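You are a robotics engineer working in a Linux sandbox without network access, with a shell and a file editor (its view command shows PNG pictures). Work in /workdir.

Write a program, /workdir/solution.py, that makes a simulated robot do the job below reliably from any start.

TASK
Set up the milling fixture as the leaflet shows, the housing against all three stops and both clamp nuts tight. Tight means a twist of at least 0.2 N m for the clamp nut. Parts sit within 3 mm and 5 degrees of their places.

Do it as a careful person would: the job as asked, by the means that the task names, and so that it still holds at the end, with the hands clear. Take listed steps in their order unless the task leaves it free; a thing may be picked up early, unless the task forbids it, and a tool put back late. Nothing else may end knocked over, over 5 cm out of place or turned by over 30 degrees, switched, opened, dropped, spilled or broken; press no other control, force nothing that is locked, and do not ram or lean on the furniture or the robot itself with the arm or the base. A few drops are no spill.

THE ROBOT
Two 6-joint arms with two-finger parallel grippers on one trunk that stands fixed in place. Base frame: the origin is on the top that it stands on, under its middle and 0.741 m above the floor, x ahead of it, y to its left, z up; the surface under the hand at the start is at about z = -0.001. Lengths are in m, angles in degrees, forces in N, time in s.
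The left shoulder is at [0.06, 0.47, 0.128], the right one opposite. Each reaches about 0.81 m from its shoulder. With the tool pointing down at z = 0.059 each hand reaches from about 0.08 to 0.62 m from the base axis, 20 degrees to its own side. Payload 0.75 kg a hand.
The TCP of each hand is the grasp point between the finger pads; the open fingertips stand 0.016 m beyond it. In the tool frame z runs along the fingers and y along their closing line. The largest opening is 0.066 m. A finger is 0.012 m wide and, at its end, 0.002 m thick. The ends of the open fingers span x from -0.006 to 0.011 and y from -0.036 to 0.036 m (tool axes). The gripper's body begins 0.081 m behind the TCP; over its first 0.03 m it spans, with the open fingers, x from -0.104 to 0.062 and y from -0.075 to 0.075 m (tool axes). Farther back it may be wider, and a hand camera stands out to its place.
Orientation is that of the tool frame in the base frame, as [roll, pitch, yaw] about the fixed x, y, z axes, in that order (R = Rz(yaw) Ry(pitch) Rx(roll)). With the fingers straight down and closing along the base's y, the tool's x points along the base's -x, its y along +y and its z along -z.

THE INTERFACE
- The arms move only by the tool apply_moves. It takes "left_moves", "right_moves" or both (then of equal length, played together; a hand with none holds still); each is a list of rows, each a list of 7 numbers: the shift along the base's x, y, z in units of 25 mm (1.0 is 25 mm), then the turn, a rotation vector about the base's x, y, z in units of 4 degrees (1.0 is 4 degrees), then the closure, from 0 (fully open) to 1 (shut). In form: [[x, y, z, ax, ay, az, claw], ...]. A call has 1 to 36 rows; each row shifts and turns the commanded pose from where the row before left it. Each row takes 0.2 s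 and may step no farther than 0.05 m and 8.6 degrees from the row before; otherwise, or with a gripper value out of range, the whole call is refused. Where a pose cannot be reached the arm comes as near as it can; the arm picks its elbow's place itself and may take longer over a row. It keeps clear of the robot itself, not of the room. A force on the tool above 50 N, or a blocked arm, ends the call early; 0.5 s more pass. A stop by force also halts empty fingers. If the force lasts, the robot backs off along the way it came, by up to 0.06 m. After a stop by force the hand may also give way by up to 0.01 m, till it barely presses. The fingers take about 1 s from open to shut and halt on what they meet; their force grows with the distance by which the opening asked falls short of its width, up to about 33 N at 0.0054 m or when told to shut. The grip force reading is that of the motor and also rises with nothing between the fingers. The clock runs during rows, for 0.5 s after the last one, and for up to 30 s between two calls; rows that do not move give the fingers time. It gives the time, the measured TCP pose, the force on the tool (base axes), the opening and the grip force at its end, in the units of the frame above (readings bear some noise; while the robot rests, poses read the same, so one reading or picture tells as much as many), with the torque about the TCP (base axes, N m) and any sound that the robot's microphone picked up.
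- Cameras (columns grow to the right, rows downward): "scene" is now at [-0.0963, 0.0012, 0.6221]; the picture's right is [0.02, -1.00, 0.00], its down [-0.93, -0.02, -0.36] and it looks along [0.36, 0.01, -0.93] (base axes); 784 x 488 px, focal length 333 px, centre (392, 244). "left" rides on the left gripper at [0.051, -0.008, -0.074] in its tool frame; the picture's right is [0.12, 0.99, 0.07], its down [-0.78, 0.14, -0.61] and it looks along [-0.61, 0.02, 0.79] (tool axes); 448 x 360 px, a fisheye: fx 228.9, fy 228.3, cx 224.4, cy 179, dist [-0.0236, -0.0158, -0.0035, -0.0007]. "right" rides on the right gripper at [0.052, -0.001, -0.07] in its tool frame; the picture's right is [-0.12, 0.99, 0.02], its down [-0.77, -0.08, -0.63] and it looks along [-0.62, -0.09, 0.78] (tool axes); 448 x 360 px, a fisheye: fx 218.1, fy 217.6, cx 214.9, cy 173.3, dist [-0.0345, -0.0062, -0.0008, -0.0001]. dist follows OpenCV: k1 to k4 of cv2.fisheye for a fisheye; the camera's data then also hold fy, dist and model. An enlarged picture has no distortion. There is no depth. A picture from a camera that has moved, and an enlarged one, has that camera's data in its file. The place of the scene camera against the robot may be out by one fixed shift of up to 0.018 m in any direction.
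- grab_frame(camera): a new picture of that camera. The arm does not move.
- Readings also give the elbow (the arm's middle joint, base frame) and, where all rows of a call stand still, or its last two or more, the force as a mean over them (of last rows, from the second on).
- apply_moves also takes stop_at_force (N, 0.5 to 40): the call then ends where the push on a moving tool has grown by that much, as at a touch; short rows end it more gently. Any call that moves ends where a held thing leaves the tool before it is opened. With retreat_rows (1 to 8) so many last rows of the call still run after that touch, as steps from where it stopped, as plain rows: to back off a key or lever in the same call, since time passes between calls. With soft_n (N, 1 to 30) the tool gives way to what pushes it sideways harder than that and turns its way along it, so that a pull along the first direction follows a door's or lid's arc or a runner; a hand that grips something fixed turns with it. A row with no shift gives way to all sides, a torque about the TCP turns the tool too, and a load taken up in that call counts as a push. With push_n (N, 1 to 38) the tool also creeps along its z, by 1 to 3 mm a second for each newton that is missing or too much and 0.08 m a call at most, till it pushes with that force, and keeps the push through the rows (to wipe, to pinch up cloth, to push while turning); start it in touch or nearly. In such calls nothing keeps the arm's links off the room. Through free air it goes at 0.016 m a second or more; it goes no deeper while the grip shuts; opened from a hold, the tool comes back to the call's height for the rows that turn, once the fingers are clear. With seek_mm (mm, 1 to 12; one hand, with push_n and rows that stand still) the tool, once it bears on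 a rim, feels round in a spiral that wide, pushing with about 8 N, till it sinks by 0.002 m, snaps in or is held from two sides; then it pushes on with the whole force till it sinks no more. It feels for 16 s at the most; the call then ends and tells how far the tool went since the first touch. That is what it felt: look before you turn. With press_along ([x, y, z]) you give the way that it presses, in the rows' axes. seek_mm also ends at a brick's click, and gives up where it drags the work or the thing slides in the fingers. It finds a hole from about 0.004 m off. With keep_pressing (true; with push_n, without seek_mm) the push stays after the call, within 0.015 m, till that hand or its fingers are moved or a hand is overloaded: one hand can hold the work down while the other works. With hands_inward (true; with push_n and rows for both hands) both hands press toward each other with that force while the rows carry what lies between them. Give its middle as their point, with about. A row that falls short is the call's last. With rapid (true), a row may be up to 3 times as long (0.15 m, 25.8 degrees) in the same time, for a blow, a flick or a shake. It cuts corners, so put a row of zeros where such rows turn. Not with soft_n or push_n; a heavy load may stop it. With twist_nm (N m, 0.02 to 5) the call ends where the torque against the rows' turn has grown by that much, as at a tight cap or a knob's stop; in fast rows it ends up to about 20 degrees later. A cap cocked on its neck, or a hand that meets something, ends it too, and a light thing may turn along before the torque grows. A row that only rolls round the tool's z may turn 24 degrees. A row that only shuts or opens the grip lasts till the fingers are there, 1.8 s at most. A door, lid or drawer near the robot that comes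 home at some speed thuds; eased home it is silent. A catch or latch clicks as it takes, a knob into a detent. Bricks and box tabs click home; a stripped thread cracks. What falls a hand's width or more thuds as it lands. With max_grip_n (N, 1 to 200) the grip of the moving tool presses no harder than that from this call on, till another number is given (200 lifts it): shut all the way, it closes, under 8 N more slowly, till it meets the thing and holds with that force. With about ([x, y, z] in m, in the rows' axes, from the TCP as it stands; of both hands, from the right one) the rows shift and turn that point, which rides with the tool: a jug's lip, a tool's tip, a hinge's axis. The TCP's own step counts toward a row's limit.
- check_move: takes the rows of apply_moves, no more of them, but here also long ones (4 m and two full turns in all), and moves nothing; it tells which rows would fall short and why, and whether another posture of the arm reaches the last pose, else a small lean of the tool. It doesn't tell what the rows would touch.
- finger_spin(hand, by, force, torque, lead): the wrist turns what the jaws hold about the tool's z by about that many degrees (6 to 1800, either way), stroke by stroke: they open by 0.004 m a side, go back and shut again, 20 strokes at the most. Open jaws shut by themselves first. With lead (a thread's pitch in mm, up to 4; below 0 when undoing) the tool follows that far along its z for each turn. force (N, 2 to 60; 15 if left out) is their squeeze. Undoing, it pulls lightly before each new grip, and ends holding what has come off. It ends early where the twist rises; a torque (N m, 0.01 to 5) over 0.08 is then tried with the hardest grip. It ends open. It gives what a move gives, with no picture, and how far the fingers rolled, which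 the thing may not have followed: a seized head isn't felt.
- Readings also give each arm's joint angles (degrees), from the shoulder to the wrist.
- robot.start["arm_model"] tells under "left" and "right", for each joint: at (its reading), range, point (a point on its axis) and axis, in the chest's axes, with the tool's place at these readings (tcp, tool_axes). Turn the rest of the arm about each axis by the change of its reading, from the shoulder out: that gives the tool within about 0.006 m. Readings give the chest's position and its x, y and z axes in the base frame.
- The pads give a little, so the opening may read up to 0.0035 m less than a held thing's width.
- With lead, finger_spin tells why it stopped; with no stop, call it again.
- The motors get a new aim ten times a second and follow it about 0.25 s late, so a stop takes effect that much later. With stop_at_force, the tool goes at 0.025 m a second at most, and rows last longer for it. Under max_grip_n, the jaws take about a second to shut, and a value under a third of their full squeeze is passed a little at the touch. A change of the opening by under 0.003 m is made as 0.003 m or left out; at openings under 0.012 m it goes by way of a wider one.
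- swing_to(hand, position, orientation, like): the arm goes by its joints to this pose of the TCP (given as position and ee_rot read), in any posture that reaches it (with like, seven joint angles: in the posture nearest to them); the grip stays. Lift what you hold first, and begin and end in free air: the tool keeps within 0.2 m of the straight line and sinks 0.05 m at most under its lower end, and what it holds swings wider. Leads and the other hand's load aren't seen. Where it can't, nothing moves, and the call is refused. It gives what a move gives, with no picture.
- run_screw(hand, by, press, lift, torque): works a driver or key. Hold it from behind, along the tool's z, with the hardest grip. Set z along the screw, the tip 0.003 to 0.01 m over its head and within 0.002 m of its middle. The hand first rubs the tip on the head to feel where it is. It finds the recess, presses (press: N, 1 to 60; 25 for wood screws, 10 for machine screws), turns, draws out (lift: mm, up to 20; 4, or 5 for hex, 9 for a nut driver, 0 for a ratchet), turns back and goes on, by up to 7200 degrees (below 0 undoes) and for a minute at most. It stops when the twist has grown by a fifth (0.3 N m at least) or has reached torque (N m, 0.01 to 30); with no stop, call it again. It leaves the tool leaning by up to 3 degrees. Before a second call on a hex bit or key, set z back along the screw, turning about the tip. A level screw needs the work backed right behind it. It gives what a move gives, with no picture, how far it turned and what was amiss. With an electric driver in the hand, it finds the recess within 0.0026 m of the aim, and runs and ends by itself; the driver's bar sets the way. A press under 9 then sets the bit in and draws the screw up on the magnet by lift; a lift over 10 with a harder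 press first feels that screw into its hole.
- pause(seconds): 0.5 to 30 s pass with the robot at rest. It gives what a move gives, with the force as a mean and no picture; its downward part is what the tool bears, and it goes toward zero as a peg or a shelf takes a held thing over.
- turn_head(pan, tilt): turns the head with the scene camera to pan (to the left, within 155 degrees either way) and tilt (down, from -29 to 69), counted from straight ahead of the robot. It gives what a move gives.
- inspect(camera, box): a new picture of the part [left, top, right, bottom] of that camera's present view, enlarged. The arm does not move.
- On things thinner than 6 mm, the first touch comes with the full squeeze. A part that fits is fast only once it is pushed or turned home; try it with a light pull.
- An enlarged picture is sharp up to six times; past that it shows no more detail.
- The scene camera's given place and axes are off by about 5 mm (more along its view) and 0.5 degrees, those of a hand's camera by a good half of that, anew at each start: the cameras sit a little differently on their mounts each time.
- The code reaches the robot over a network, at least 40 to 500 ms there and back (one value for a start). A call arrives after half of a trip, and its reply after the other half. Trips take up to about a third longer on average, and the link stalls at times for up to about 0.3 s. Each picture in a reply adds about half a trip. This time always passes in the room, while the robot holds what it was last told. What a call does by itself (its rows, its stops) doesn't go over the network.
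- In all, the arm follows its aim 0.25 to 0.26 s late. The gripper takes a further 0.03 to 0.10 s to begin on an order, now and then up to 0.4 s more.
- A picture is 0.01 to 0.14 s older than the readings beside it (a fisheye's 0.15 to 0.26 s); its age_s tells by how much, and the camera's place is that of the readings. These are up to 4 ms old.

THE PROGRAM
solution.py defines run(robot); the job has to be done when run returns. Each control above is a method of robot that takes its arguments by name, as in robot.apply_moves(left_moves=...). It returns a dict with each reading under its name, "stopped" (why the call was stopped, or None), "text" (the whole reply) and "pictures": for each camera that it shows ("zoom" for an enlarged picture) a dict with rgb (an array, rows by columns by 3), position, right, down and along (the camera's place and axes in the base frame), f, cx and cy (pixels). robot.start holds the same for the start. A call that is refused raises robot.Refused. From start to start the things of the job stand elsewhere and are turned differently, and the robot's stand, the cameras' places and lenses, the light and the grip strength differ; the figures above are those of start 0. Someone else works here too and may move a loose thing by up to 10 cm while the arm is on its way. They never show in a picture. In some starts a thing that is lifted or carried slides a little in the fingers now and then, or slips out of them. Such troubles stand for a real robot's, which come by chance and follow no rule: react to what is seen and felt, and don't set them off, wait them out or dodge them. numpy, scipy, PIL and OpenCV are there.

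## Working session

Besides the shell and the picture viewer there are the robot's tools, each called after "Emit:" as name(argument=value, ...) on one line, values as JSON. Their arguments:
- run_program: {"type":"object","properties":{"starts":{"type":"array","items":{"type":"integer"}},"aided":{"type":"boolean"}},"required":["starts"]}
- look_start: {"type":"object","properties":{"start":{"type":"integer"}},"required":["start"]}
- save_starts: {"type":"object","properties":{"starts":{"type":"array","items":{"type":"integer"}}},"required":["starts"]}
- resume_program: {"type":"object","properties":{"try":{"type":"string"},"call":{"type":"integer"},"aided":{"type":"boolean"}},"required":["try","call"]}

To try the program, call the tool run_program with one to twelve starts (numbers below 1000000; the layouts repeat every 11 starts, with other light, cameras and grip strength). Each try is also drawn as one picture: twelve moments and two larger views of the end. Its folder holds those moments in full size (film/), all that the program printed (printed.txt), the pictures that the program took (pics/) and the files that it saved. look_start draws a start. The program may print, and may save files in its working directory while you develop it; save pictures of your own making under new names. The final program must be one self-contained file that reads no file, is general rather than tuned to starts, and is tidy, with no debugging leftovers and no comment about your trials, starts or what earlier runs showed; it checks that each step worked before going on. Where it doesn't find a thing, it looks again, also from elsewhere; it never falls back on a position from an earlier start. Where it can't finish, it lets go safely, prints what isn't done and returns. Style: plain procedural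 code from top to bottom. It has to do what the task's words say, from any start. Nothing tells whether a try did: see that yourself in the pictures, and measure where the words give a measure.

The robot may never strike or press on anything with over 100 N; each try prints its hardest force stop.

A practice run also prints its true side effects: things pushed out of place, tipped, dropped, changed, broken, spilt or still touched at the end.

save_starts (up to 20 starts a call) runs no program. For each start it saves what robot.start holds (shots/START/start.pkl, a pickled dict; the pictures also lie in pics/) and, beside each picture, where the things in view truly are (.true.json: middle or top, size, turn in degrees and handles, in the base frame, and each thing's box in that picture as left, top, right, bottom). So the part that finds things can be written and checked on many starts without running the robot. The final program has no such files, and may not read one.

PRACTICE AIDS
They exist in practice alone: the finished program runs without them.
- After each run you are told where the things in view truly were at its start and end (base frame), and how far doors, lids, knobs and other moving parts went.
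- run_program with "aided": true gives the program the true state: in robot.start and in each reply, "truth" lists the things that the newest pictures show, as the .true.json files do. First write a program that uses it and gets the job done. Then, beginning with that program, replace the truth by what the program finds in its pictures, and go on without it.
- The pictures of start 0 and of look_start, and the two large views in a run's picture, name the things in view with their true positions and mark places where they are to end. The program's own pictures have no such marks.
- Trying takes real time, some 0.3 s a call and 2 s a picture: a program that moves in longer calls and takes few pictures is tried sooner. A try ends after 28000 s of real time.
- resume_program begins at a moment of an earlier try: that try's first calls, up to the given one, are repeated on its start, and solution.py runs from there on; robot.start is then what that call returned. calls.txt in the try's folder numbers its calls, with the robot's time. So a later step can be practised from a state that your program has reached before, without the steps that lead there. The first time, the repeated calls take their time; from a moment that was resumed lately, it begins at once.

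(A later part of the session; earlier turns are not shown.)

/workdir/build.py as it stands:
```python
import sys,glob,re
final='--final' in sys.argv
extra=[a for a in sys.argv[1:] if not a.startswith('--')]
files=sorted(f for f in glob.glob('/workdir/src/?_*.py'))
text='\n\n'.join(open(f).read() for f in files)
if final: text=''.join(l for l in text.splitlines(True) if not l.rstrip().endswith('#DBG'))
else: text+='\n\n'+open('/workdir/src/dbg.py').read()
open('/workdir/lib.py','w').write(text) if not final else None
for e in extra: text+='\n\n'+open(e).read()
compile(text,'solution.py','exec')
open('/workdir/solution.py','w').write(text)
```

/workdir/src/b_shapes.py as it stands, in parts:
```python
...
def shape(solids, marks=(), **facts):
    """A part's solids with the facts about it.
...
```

```bash
cd /workdir; python3 build.py --final && wc solution.py && sed -n 1,560p solution.py
```

```text
 1890 11940 91688 solution.py
"""Set up the milling fixture as the leaflet shows.

Lengths are in mm and angles in degrees; poses are 4x4 matrices in the base frame.
Shapes are given at nominal size; their common scale is measured at each start.
"""
import itertools

import cv2
import numpy as np
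from numpy.linalg import inv, norm
from scipy import ndimage
from scipy.optimize import least_squares
from scipy.spatial.transform import Rotation
from scipy.stats import theilslopes

DEG = np.pi / 180
UP = np.array([0.0, 0.0, 1.0])


# ---------------------------------------------------------------- poses

def rot_x(angle):
    c, s = np.cos(angle * DEG), np.sin(angle * DEG)
    return np.array([[1, 0, 0], [0, c, -s], [0, s, c]])


def rot_y(angle):
    c, s = np.cos(angle * DEG), np.sin(angle * DEG)
    return np.array([[c, 0, s], [0, 1, 0], [-s, 0, c]])


def rot_z(angle):
    c, s = np.cos(angle * DEG), np.sin(angle * DEG)
    return np.array([[c, -s, 0], [s, c, 0], [0, 0, 1]])


def pose(position=(0, 0, 0), rotation=np.eye(3)):
    T = np.eye(4)
    T[:3, :3], T[:3, 3] = rotation, position
    return T


def from_vector(v):
    return pose(v[:3], cv2.Rodrigues(np.asarray(v[3:6], float) * DEG)[0])


def to_vector(T):
    return np.r_[T[:3, 3], Rotation.from_matrix(T[:3, :3]).as_rotvec() / DEG]


def apply(T, points):
    return np.asarray(points, float) @ T[:3, :3].T + T[:3, 3]


def shifted(T, step):
    return pose(T[:3, 3] + step, T[:3, :3])


def unit(v):
    return v / (norm(v, axis=-1, keepdims=True) + 1e-12)


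def angle_between(a, b):
    return np.arccos(np.clip(unit(a) @ unit(b), -1, 1)) / DEG


def heading(v):
    return np.arctan2(v[1], v[0]) / DEG


def wrapped(angle):
    return (angle + 180) % 360 - 180


# ---------------------------------------------------------------- shapes

def ring(radius, z, x=0.0, y=0.0):
    turn = np.arange(32) * np.pi / 16
    return np.c_[x + radius * np.cos(turn), y + radius * np.sin(turn), np.full(32, z)]


def oblong(x0, x1, y0, y1, z):
    return np.array([(x0, y0, z), (x1, y0, z), (x1, y1, z), (x0, y1, z)], float)


def edge_points(a, b, normal, other, spacing):
    """Rows of point, direction and the normals of the two faces that meet along the edge from a to b."""
    count = max(1, round(norm(b - a) / spacing))
    return [np.r_[a + (b - a) * t, unit(b - a), normal, other] for t in (np.arange(count) + .5) / count]


def solid(*outlines, spacing=2.0):
    """A convex body through the given outlines: its faces and points along its edges."""
    outlines = np.array(outlines, float)
    middle = outlines.mean((0, 1))
    ahead = np.roll(outlines, -1, 1)
    sides = unit(np.cross(ahead[1:] - outlines[:-1], outlines[1:] - ahead[:-1]))
    caps = [np.broadcast_to(unit(np.cross(o[1] - o[0], o[2] - o[1])), (1, *o.shape)) for o in outlines[[0, -1]]]
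    normals, anchors = np.concatenate([caps[0], sides, caps[1]]), np.concatenate([outlines[:1], outlines])
    normals = normals * np.sign(((anchors - middle) * normals).sum(-1, keepdims=True))
    edges = []
    for i, j in np.ndindex(outlines.shape[:2]):
        edges += edge_points(outlines[i, j], ahead[i, j], normals[i, j], normals[i + 1, j], spacing)
        if i:
            edges += edge_points(outlines[i - 1, j], outlines[i, j], normals[i, j - 1], normals[i, j], spacing)
    corners = outlines.reshape(-1, 3)
    normals = np.unique(normals.reshape(-1, 3).round(6), axis=0)
    return {"normals": normals, "offsets": (corners @ normals.T).max(0), "edges": np.array(edges),
            "corners": corners, "middle": middle, "radius": norm(corners - middle, axis=1).max()}


def turned(*profile, x=0.0, y=0.0):
    return solid(*[ring(radius, z, x, y) for radius, z in profile])


def cuboid(x0, x1, y0, y1, z0, z1, spacing=2.0):
    return solid(oblong(x0, x1, y0, y1, z0), oblong(x0, x1, y0, y1, z1), spacing=spacing)


def mark(outline, normal=UP):
    """The edge of a bore or a label on a face."""
    return np.array([row for a, b in zip(outline, np.roll(outline, -1, 0)) for row in edge_points(a, b, normal, 0 * UP, 2)])


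def shape(solids, marks=(), **facts):
    """A part's solids with the facts about it.

    spots: points and their colours; grips: places along x where it is held across y; grip_height: how low the
    fingertips go; twins: turns after which it looks much the same. For a part that has fallen, tumbles: the turns about
    y and z at which it lies or leans; waist: the height at which it is held; crosswise: turns to its other grips.
    """
    corners = np.concatenate([s["corners"] for s in solids] + [edges[:, :3] for edges in marks])
    facts = {"grips": [0], "tumbles": [], "twins": [], "crosswise": [], "round": False, "pegged": False, **facts}
    return dict(facts, solids=solids, edges=np.concatenate([s["edges"] for s in solids] + list(marks)), corners=corners,
                middle=(corners.min(0) + corners.max(0)) / 2, size=norm(np.ptp(corners, axis=0)))


def shank(y=0.0):
    return turned((3.9, -13), (4.87, -12), (4.87, 0), y=y)


def pin(colour, *profile):
    height = profile[-1][1]
    return shape([turned(*profile), shank()], spots=[((0, 0, height - 2), colour)], round=True, pegged=True,
                 grip_height=max(2.7, height - 18), waist=max(6, height - 14), crosswise=[rot_x(90), rot_x(-90)],
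                 tumbles=[(90, 0), (180, 0), (62, 0), (118, 0), (140, 0)])


PLATE_HEIGHT, RACK_HEIGHT, SHANK_LENGTH = 22, 20, 13
STUD_TOP, STUD_SHOULDER, NUT_TRAVEL, PITCH = 63, 52.5, 7, 1.25
TIGHT, MOST_TWIST = 0.2, 0.6
HOLE_RADIUS = 5.17
# The plate's frame lies in the middle of its top, x to the right and y away as seen from its front.
HOLES = np.array([(x, y, 0) for x, y in (
    (-38, 18), (-38, -18), (38, 0), (-34, 38), (34, 38), (-60, -21), (-118, 0), (118, 0),
    (70, -48), (94, -48), (-82, 48), (82, 48), (-82, -48), (0, -48))], float)
# Middle and leeway of brightness, red against green and green against blue, counted from the plate's grey.
COLOURS = {"gold": ((-.3, .23, 1.05), (.5, .22, .57)), "black": ((-.9, 0, 0), (.52, .14, .14)),
           "grey": ((0, 0, 0), (.38, .09, .12)), "white": ((.5, 0, 0), (.6, .08, .1)),
           "red": ((-.45, .92, .13), (.6, .5, .55)), "blue": ((-.43, -.1, -.68), (.45, .25, .38))}
STRAP_SIDE = np.array([(-45.75, 0, .7), (44.75, 0, .7), (44.75, 0, 5.25), (28, 0, 11.8), (-45.75, 0, 11.8)])
LEAFLET_SIDE = np.array([(0, 0, 0), (0, 190, 0), (0, 150, 265)])
SHAPES = {
    "rest pad": pin("gold", (8, 0), (8, 11.5), (7.6, 12)),
    "stop pin": pin("black", (9.5, 0), (9.5, 21), (9.2, 22.6), (8.5, 24.4), (7.5, 26)),
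    "heel post": pin("grey", (8, 0), (8, 41), (7, 42)),
    "housing": shape([cuboid(-50, 50, -28, 28, 0, 30, 3)],
                     [mark(ring(15, 30, -10)), mark(oblong(12, 33, -6, 6, 30)),
                      mark(ring(4.25, 30, 22, 14)[::2]), mark(ring(4.25, 30, 22, -14)[::2])],
                     spots=[((22.5, 0, 30), "blue")], grip_height=12),
    "setting block": shape([cuboid(-10.7, 10.7, -19.8, -.2, 15.9, 27.3), cuboid(-10.7, 10.7, -19.8, 19.8, 0, 15.9),
                            shank(-12), shank(12)], [mark(oblong(-10, 10, 1, 19, 16))],
                           spots=[((0, -10, 24), "red")], pegged=True, grip_height=4, waist=9, crosswise=[rot_z(90)],
                           tumbles=[(90, 0), (90, 90), (90, 180), (90, 270), (180, 0), (149, 270)]),
    "strap": shape([solid(STRAP_SIDE - [0, 11.8, 0], STRAP_SIDE + [0, 11.8, 0], spacing=2.5)],
                   [mark(ring(5.25, 12)[::2]), mark(ring(5.25, 0)[::2], -UP)],
                   spots=[((x, 0, 8), "black") for x in (-36, -18, 18)], grips=[0, -20, 20, -36, 36], grip_height=2.7,
                   twins=[rot_z(180)], waist=6, crosswise=[rot_x(90)], tumbles=[(90, 90), (90, 180), (90, 270), (180, 0)]),
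    "nut": shape([turned((14, 5.75), (14, 14.2), (13.2, 15)), turned((8.6, 0), (8.6, 5.75))],
                 [mark(ring(4.9, 15)), mark(ring(4.9, 0), -UP)],
                 spots=[(spot, "white") for spot in ring(9, 15)[::11]], round=True, grip_height=3.5, twins=[rot_y(180)],
                 waist=9.5, crosswise=[rot_x(90), rot_x(-90)], tumbles=[(90, 0), (180, 0)]),
    "leaflet": shape([solid(LEAFLET_SIDE - [210, 0, 0], LEAFLET_SIDE + [210, 0, 0], spacing=10)],
                     spots=[((x, 23, 40), "white") for x in (-182, 182)]),
    "plate": shape([cuboid(-140, 140, -70, 70, -PLATE_HEIGHT, 0, 6)]
                   + [turned((5, 0), (5, 51), (4, 53), x=x) for x in (-82, 82)]
                   + [turned((3.9, 53), (3.9, 59.5), (2.7, STUD_TOP), x=x) for x in (-82, 82)],
                   [mark(ring(HOLE_RADIUS, 0, x, y)) for x, y, _ in HOLES] + [mark(oblong(-140, -100, -70, -62, 0))],
                   spots=[((-120, -66, 0), "red")]),
}
# The leaflet's steps in their order: each part and its seat in the plate's frame (x, y, z, turn).
# A nut's seat is where its thread takes; the one next to the side stop comes first, so as not to draw the housing off it.
STEPS = ([("rest pad", (*hole, 0)) for hole in HOLES[:3]] + [("stop pin", (*hole, 0)) for hole in HOLES[3:6]]
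         + [("housing", (-.5, .5, 12, 0))] + [("heel post", (*hole, 0)) for hole in HOLES[6:8]]
         + [("setting block", (82, -48, 0, -90)), ("strap", (-82, 0, 42, 0)), ("strap", (82, 0, 42, 180)),
            ("nut", (-82, 0, 61, 0)), ("nut", (82, 0, 61, 0))])

# The mast and the feet of the arms, in the base frame.
MAST = [turned((50, 0), (50, 45)), turned((32, 45), (32, 110)),
        solid(oblong(-22, 22, -22, 22, 110), oblong(-118, -74, -22, 22, 470), spacing=99)]
ARM_FOOT = [cuboid(-215, 102, -102, 102, -10, 8, 99), cuboid(-170, 0, -55, 55, 8, 80, 99),
            turned((80, 8), (80, 80)), turned((60, 80), (60, 170))]
FLOOR = [cuboid(-60, 60, -60, 60, -20, 0, 99)]

# The gripper in the tool's frame. A finger is given as on the +y side with the jaws shut.
WIDEST = 66
FINGERTIPS = np.array([3.5, 0, 16.2])
PADS = FINGERTIPS - 5 * UP
FINGER_END = (oblong(-1.4, 8.5, 0, 1.55, 16.2), oblong(-15.8, 16.8, 3.95, 19.6, -25))
FINGER_ROOT = (oblong(-19, 20, 4, 23, -25), oblong(-28, 31, 4, 27, -38), oblong(-28, 31, 4, 27, -81))

HAND = [(oblong(*sides, z0), oblong(*sides, z1)) for *sides, z0, z1 in (
    (20, 66, -28, 28, -66, -105), (-28, 28, -75, 75, -81, -105), (-112, 0, -36, 36, -98, -145), (-35, 35, -40, 40, -105, -230))]


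def fingers(width, sections):
    return [solid(*(np.array(outlines) + [0, width / 2, 0]) * [1, side, 1], spacing=1.0)
            for outlines in sections for side in (1, -1)]


def scaled(T, scale):
    return pose(T[:3, 3], T[:3, :3] * scale)


# ---------------------------------------------------------------- the arms

# Joints: waist, shoulder from the vertical, elbow from straight, forearm roll, wrist pitch, wrist roll.
JOINT_LOW = np.array([-150, -80, 22, -100, 14, -170])
JOINT_HIGH = np.array([150, 78, 160, 100, 120, 170])
ELBOW_BACK = np.array([-78, 0, 300])
# Spread of an arm's errors: joint zeros, joint flex per N m, place of its foot, seat of its camera.
ERROR_SPREAD = np.array([3, 2, 2, 4, 3, 3, 0, .08, .15, .3, .4, 0,
                         3, 3, 3, .3, .3, .1, 3.5, 3, 4.5, .35, .35, .35])


def forward(arm, q):
    waist = rot_z(q[0])
    forearm = waist @ rot_y(q[1] + q[2])
    tool = forearm @ rot_z(q[3]) @ rot_y(q[4]) @ rot_z(q[5])
    links = np.column_stack([(waist @ rot_y(q[1]))[:, 2], forearm[:, 2], tool[:, 2]])
    return pose(arm["shoulder"] + links @ arm["links"], tool)


def inverse(arm, T):
    upper, fore, hand = arm["links"]
    wrist = T[:3, 3] - hand * T[:3, 2] - arm["shoulder"]
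    elbow = np.arccos(np.clip((wrist @ wrist - upper ** 2 - fore ** 2) / (2 * upper * fore), -1, 1))
    lean = np.arctan2(norm(wrist[:2]), wrist[2]) - np.arctan2(fore * np.sin(elbow), upper + fore * np.cos(elbow))
    M = (rot_z(heading(wrist)) @ rot_y((lean + elbow) / DEG)).T @ T[:3, :3]
    return np.array([heading(wrist) * DEG, lean, elbow, np.arctan2(M[1, 2], M[0, 2]),
                     np.arccos(np.clip(M[2, 2], -1, 1)), np.arctan2(M[2, 1], -M[2, 0])]) / DEG


def weight_torques(q):
    """Rough torque of the arm's own weight on each joint, in N m."""
    forearm = rot_y(q[1] + q[2])
    rolled = forearm @ rot_z(q[3])
    hand = (rolled @ rot_y(q[4]))[:, 2]
    wrist = 0.8 * np.array([-hand[1], hand[0], 0])
    elbow = wrist[1] + 4.0 * forearm[0, 2]
    return np.array([0, elbow + 6.5 * np.sin(q[1] * DEG), elbow, wrist @ forearm[:, 2], wrist @ rolled[:, 1], 0])


def true_pose(arm, q, errors):
    return from_vector(errors[12:18]) @ forward(arm, q + errors[:6] + errors[6:12] * weight_torques(q))


def joints_for(arm, T):
    """The joint readings at which the tool truly stands at T."""
    errors = arm["errors"]
    q = inverse(arm, inv(from_vector(errors[12:18])) @ T) - errors[:6]
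    q[5] = wrapped(q[5])
    return q - errors[6:12] * weight_torques(q)


def leeway(arm, T):
    """Roughly the degrees by which the arm at T stays within its joints' range and its elbow off the wall."""
    q = joints_for(arm, T)
    waist, shoulder = (q + arm["errors"][:6])[:2]
    elbow = arm["shoulder"] + rot_z(waist) @ rot_y(shoulder) @ ELBOW_BACK
    return min((q - JOINT_LOW).min(), (JOINT_HIGH - q).min(), (apply(inv(arm["wall"]), elbow)[1] - 10) / 5)


def tool_pose(arm):
    return true_pose(arm, arm["joints"], arm["errors"])


def camera_seat(arm):
    return from_vector(arm["errors"][18:]) @ arm["mount"]


def read_pose(reading, side):
    turn = Rotation.from_euler("xyz", reading[side + "_ee_rot"], degrees=True).as_matrix()
    return pose(np.array(reading[side + "_position"]) * 1000, turn)


def given_camera(picture):
    return pose(np.array(picture["position"]) * 1000, Rotation.from_matrix(
        np.column_stack([picture["right"], picture["down"], picture["along"]])).as_matrix())


def make_arm(robot, side):
    start = robot.start
    model = start["arm_model"][side]
    points = np.array([model["point"][1], model["point"][3], model["point"][5], model["tcp"]]) * 1000
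    arm = {"robot": robot, "side": side, "shoulder": points[0] + np.array(start["chest position"]) * 1000,
           "links": norm(np.diff(points, axis=0), axis=1), "errors": np.zeros(24), "claw": 0.0,
           "wall": pose((0, -590, 0)), "offset": np.zeros(6), "lens": start["pictures"][side],
           "sights": [], "fingertips seen": [], "held": None,
           "mount": inv(read_pose(start, side)) @ given_camera(start["pictures"][side])}
    take_reading(arm, start)
    arm["command"] = forward(arm, arm["joints"] - sag(arm["joints"]))
    return arm


def take_reading(arm, reply):
    side = arm["side"]
    arm["reply"] = reply
    arm["joints"] = inverse(arm, read_pose(reply, side))
    arm["width"] = reply[side + "_grip_width"] * 1000
    arm["force"] = np.array(reply[side + "_ft_force"])


def dead_band(q):
    """How far each joint's command may lead it before friction lets it move."""
    return np.array([.3, .15, .45, .1, .1, .2]) + np.array([0, .075, 0, 0, 0, 0]) * np.abs(weight_torques(q))


def sag(q):
    return np.array([0, .15, .12, .45, 1.15, 0]) * weight_torques(q)


def strain(arm):
    """How far each joint's command leads it against friction and whatever the hand touches."""
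    return inverse(arm, arm["command"]) - arm["joints"] + sag(arm["joints"]) - arm["offset"]


def rows_for(arm, commands):
    rows = []
    for last, T in zip([arm["command"], *commands], commands):
        turn = to_vector(pose(rotation=T[:3, :3] @ last[:3, :3].T))[3:]
        rows.append([float(v) for v in (*(T - last)[:3, 3] / 25, *turn / 4, arm["claw"])])
    return rows


def play(arm, commands, touching=False, **options):
    """Send commanded poses as rows. Tells whether all of them ran."""
    for first in range(0, len(commands), 36):
        rows = rows_for(arm, commands[first:first + 36])
        try:
            reply = arm["robot"].apply_moves(**{arm["side"] + "_moves": rows}, **options)
        except arm["robot"].Refused:
            return False
        arm["command"] = commands[first + len(rows) - 1]
        take_reading(arm, reply)
        if reply["stopped"] or "out of reach" in reply["text"]:
            arm["command"] = read_pose(reply, arm["side"])
            return False
    if not touching:
        band = dead_band(arm["joints"])
        arm["offset"] += strain(arm) - np.clip(strain(arm), -band, band)
        if np.abs(arm["offset"]).max() > 3:
            arm["command"], arm["offset"] = forward(arm, inverse(arm, arm["command"]) - arm["offset"]), np.zeros(6)
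    return True


def route(arm, start, goal, stride):
    """Poses from start to goal that go round the shoulder and keep the wrist within its range."""
    q0, q1 = inverse(arm, start), inverse(arm, goal)
    ends = [T[:3, 3] - arm["shoulder"] for T in (start, goal)]
    c0, c1 = (np.array([norm(p[:2]), heading(p), p[2]]) for p in ends)
    for count in itertools.count(max(1, int(norm(ends[1] - ends[0]) / stride))):
        poses = [start]
        for t in np.arange(1, count + 1) / count:
            reach, azimuth, height = c0 + (c1 - c0) * t
            poses.append(pose(arm["shoulder"] + rot_z(azimuth) @ [reach, 0, height],
                              forward(arm, q0 + (q1 - q0) * t)[:3, :3]))
        steps = np.array([to_vector(inv(a) @ b) for a, b in zip(poses, poses[1:])])
        if norm(steps[:, :3], axis=1).max() <= stride and norm(steps[:, 3:], axis=1).max() <= 8.4:
            return poses[1:]


def move(arm, goals, stride=45, rest=0, **options):
    """Go through true tool poses, allowing for the sag and the friction of the joints, then rest for some rows."""
    q, command, slack, commands = arm["joints"], arm["command"], np.zeros(6), []
    for goal in goals:
        target = joints_for(arm, goal)
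        slack = np.where(np.abs(target - q) > 0.05, np.sign(target - q) * dead_band(target), slack)
        end = forward(arm, target + arm["offset"] + slack - sag(target))
        commands += route(arm, command, end, stride)
        q, command = target, end
    return play(arm, commands + [command] * rest, **options)


def settle(arm, goal, tolerance, point=FINGERTIPS, sunk=99):
    """Correct till a point of the tool is where the goal has it, within a tolerance sideways and one in height.

    It also ends when the point has sunk by the given depth under its goal.
    """
    for attempt in range(10):
        here = tool_pose(arm)
        miss = apply(goal, point) - apply(here, point)
        aside = miss + miss[2] * (apply(dipped(arm, here, 1), point) - apply(here, point))
        high = abs(miss[2]) / tolerance[1]
        if max(norm(aside[:2]) / tolerance[0], high) < 1 + attempt / 12 or miss[2] > sunk:
            return True
        turn = to_vector(inv(here) @ goal)[3:]
        turn = from_vector(np.r_[point, turn - np.clip(turn, -.5, .5)]) @ pose(-point)
        step = np.clip(.8 * (miss if high > .5 else aside), -8, 8)
        if attempt == 9 or arm["force"][2] > 12 and step[2] <= 0 or not move(arm, [shifted(here @ turn, step)]):
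            return False


def dipped(arm, T, depth):
    """The pose lowered by the shoulder alone, so that the other joints stay where friction holds them."""
    q = joints_for(arm, T)
    q[1] += depth / norm((T[:3, 3] - arm["shoulder"])[:2]) / DEG
    return true_pose(arm, q, arm["errors"])


def set_opening(arm, width):
    arm["claw"] = float(np.clip(1 - width / WIDEST, 0, 1))
    return play(arm, [arm["command"]], touching=True)


def pointing_down(position, yaw=0):
    return pose(position, rot_z(yaw) @ rot_y(180))


def parking_pose(arm):
    """High on the arm's own side, out of the scene camera's way."""
    return pointing_down([270, 0.85 * arm["shoulder"][1], 270])


# ---------------------------------------------------------------- pictures

def project(view, points):
    """Pixels of base-frame points in a view."""
    X = apply(inv(view["pose"]), points)
    return X[..., :2] / np.maximum(X[..., 2:], 1e-3) * view["f"] + [view["cx"] - .5, view["cy"] - .5]


def rays(view, pixels):
    xy = (np.asarray(pixels, float) - [view["cx"] - .5, view["cy"] - .5]) / view["f"]
    return np.concatenate([xy, np.ones_like(xy[..., :1])], -1) @ view["pose"][:3, :3].T


def sample(image, pixels):
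    pixels = np.clip(pixels, -9, 9999).astype(np.float32)
    return cv2.remap(image, pixels[..., 0], pixels[..., 1], cv2.INTER_LINEAR, borderMode=cv2.BORDER_REPLICATE)


def in_picture(view, pixels, margin=2):
    return ((pixels >= margin) & (pixels <= np.array(view["rgb"].shape[1::-1]) - 1 - margin)).all(-1)


def enlarge(robot, camera, lens, points):
    """An enlarged picture that holds the given points of the camera's own frame."""
    radius = norm(points[:, :2], axis=1, keepdims=True) + 1e-9
    angle = np.minimum(np.arctan2(radius, points[:, 2:]), 1.4)
    if "dist" in lens:
        spread = angle * (1 + sum(k * angle ** (2 * i + 2) for i, k in enumerate(lens["dist"])))
    else:
        spread = np.tan(angle)
    pixels = points[:, :2] / radius * spread * lens["f"] + [lens["cx"], lens["cy"]]
    size = np.array(lens["rgb"].shape[1::-1])
    low = np.clip(pixels.min(0), 0, size - 24)
    high = np.clip(pixels.max(0) + 1, low + 24, size)
    view = dict(robot.inspect(camera=camera, box=[int(v) for v in (*low, *high)])["pictures"]["zoom"])
    view["tone"] = np.log(view["rgb"].astype(np.float32) + 20)
    return view


def hand_view(arm, points):
    camera = tool_pose(arm) @ camera_seat(arm)
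    view = enlarge(arm["robot"], arm["side"], arm["lens"], apply(inv(camera), points))
    arm["joints"] = inverse(arm, given_camera(view) @ inv(arm["mount"]))
    view["pose"] = tool_pose(arm) @ camera_seat(arm)
    return view


def scene_view(job, points):
    view = enlarge(job["robot"], "scene", job["lens"], apply(inv(job["camera"]), points))
    view["pose"] = job["camera"]
    return view


def box_corners(low, high):
    return np.array(list(itertools.product(*zip(low, high))), float)


# ---------------------------------------------------------------- the plate's holes as a measuring mark

def dark_spots(view, plate, reach):
    """Hole-sized dark spots in the plane of the plate's top, in the plate's frame."""
    u, v = np.meshgrid(np.arange(-reach[0], reach[0]), np.arange(-reach[1], reach[1]))
    pixels = project(view, apply(plate, np.dstack([u, v, 0 * u])))
    flat = cv2.GaussianBlur(sample(view["tone"].mean(2), pixels), (0, 0), .8)
    around = np.sort([np.roll(flat, np.round(rot_z(a)[:2, 0] * 9).astype(int), (0, 1)) for a in range(0, 360, 30)], 0)
    score = cv2.GaussianBlur(around[:3].mean(0) - cv2.GaussianBlur(flat, (0, 0), 2), (0, 0), 1.2)
    peaks = (score == ndimage.maximum_filter(score, 9)) & (score > .08) & in_picture(view, pixels)
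    return (u[peaks] + 1j * v[peaks])[np.argsort(-score[peaks])[:40]]


def match_holes(view, plate, reach, turn):
    """Pair dark spots with the hole pattern, turned by no more than the given angle. Gives holes and pixels."""
    spots, holes = dark_spots(view, plate, reach), HOLES[:, 0] + 1j * HOLES[:, 1]
    first, second = np.nonzero(~np.eye(len(spots), dtype=bool))
    best = 0, np.zeros((0, 3)), np.zeros((0, 2))
    for a, b in itertools.combinations(holes, 2):
        factor = (spots[first] - spots[second]) / (a - b)
        fits = (np.abs(np.log(np.abs(factor))) < .2) & (np.abs(np.angle(factor)) <= turn * DEG)
        if abs(a - b) < 60 or not fits.any():
            continue
        gaps = np.abs((factor[fits, None] * (holes - a) + spots[first[fits], None])[:, :, None] - spots)
        votes = np.exp(-(gaps.min(2) / 4) ** 2).sum(1)
        if votes.max() > best[0]:
            gaps = gaps[votes.argmax()]
            seen = spots[gaps.argmin(1)[gaps.min(1) < 6]]
            pixels = project(view, apply(plate, np.c_[seen.real, seen.imag, 0 * seen.real]))
            best = votes.max(), HOLES[gaps.min(1) < 6], pixels
    return best[1:]


def hole_rims(view, plate, window):
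    """Fit a circle to each open hole's rim. Gives the holes and the pixels of their middles."""
    grey = view["rgb"].astype(np.float32).mean(2)
    out = np.array([rot_z(a)[:, 0] for a in np.arange(32) * 11.25])
    radii = np.arange(HOLE_RADIUS - window, HOLE_RADIUS + window, .1)
    basis = np.c_[out[:, :2], np.ones(32)]
    holes, middles = [], []
    for hole in HOLES:
        pixels = project(view, apply(plate, hole + out[:, None] * radii[:, None]))
        if not in_picture(view, pixels).all():
            continue
        steepest = ndimage.gaussian_filter1d(sample(grey, pixels), 3, order=1, mode="nearest").argmax(1)
        weights = usable = (steepest > 0) * (steepest < len(radii) - 1) * 1.0
        for _ in range(5):
            circle = np.linalg.lstsq(basis * weights[:, None], radii[steepest] * weights, rcond=None)[0]
            off = basis @ circle - radii[steepest]
            weights = usable / (1 + (off / .3) ** 2)
        if (np.abs(off) < .6).sum() >= 23 and abs(circle[2] - HOLE_RADIUS) < .7:
            holes.append(hole)
            middles.append(hole + [circle[0], circle[1], 0])
    return np.reshape(holes, (-1, 3)), project(view, apply(plate, np.reshape(middles, (-1, 3))))


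def fit_points(view, guess, points, pixels, spread):
    """The pose near the guess that shows the points at the pixels, its covariance and the misfit in pixels."""
    def misfit(x):
        return np.r_[(project(view, apply(guess @ from_vector(x), points)) - pixels).ravel() / .2, x / spread]
    fit = least_squares(misfit, np.zeros(6), loss="soft_l1", f_scale=3)
    return guess @ from_vector(fit.x), inv(fit.jac.T @ fit.jac), np.median(np.abs(fit.fun[:-6])) * .2


def sight_plate(view, plate, scale, reach=(220, 150), turn=20):
    """The camera's pose in the frame of the nominal-size plate, with its covariance; None if it isn't seen."""
    view = dict(view, pose=resized(inv(plate) @ view["pose"], 1 / scale))
    loose = np.array([300, 300, 100, 8, 8, 200])
    holes, pixels = match_holes(view, pose(), reach, turn)
```

```bash
cd /workdir && python3 - <<'E'
import glob,re,cv2,numpy as np
ims=[]
for s in range(25,36):
    fs=sorted(glob.glob(f'runs/033_start{s}/pics/*_zoom.png'),key=lambda f:int(re.findall(r'(\d+)_zoom',f)[0]))
    # last scene zoom
    for f in fs[::-1]:
        im=cv2.imread(f)
        if im.shape[1]==784: break
    im=cv2.resize(im,(522,325)); cv2.putText(im,str(s),(5,25),0,.9,(0,255,255),2); ims.append(im)
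ims.append(ims[0]*0)
cv2.imwrite('v/a.png',np.vstack([np.hstack(ims[i:i+3]) for i in range(0,12,3)]))
E
```

```text
(no output)
```

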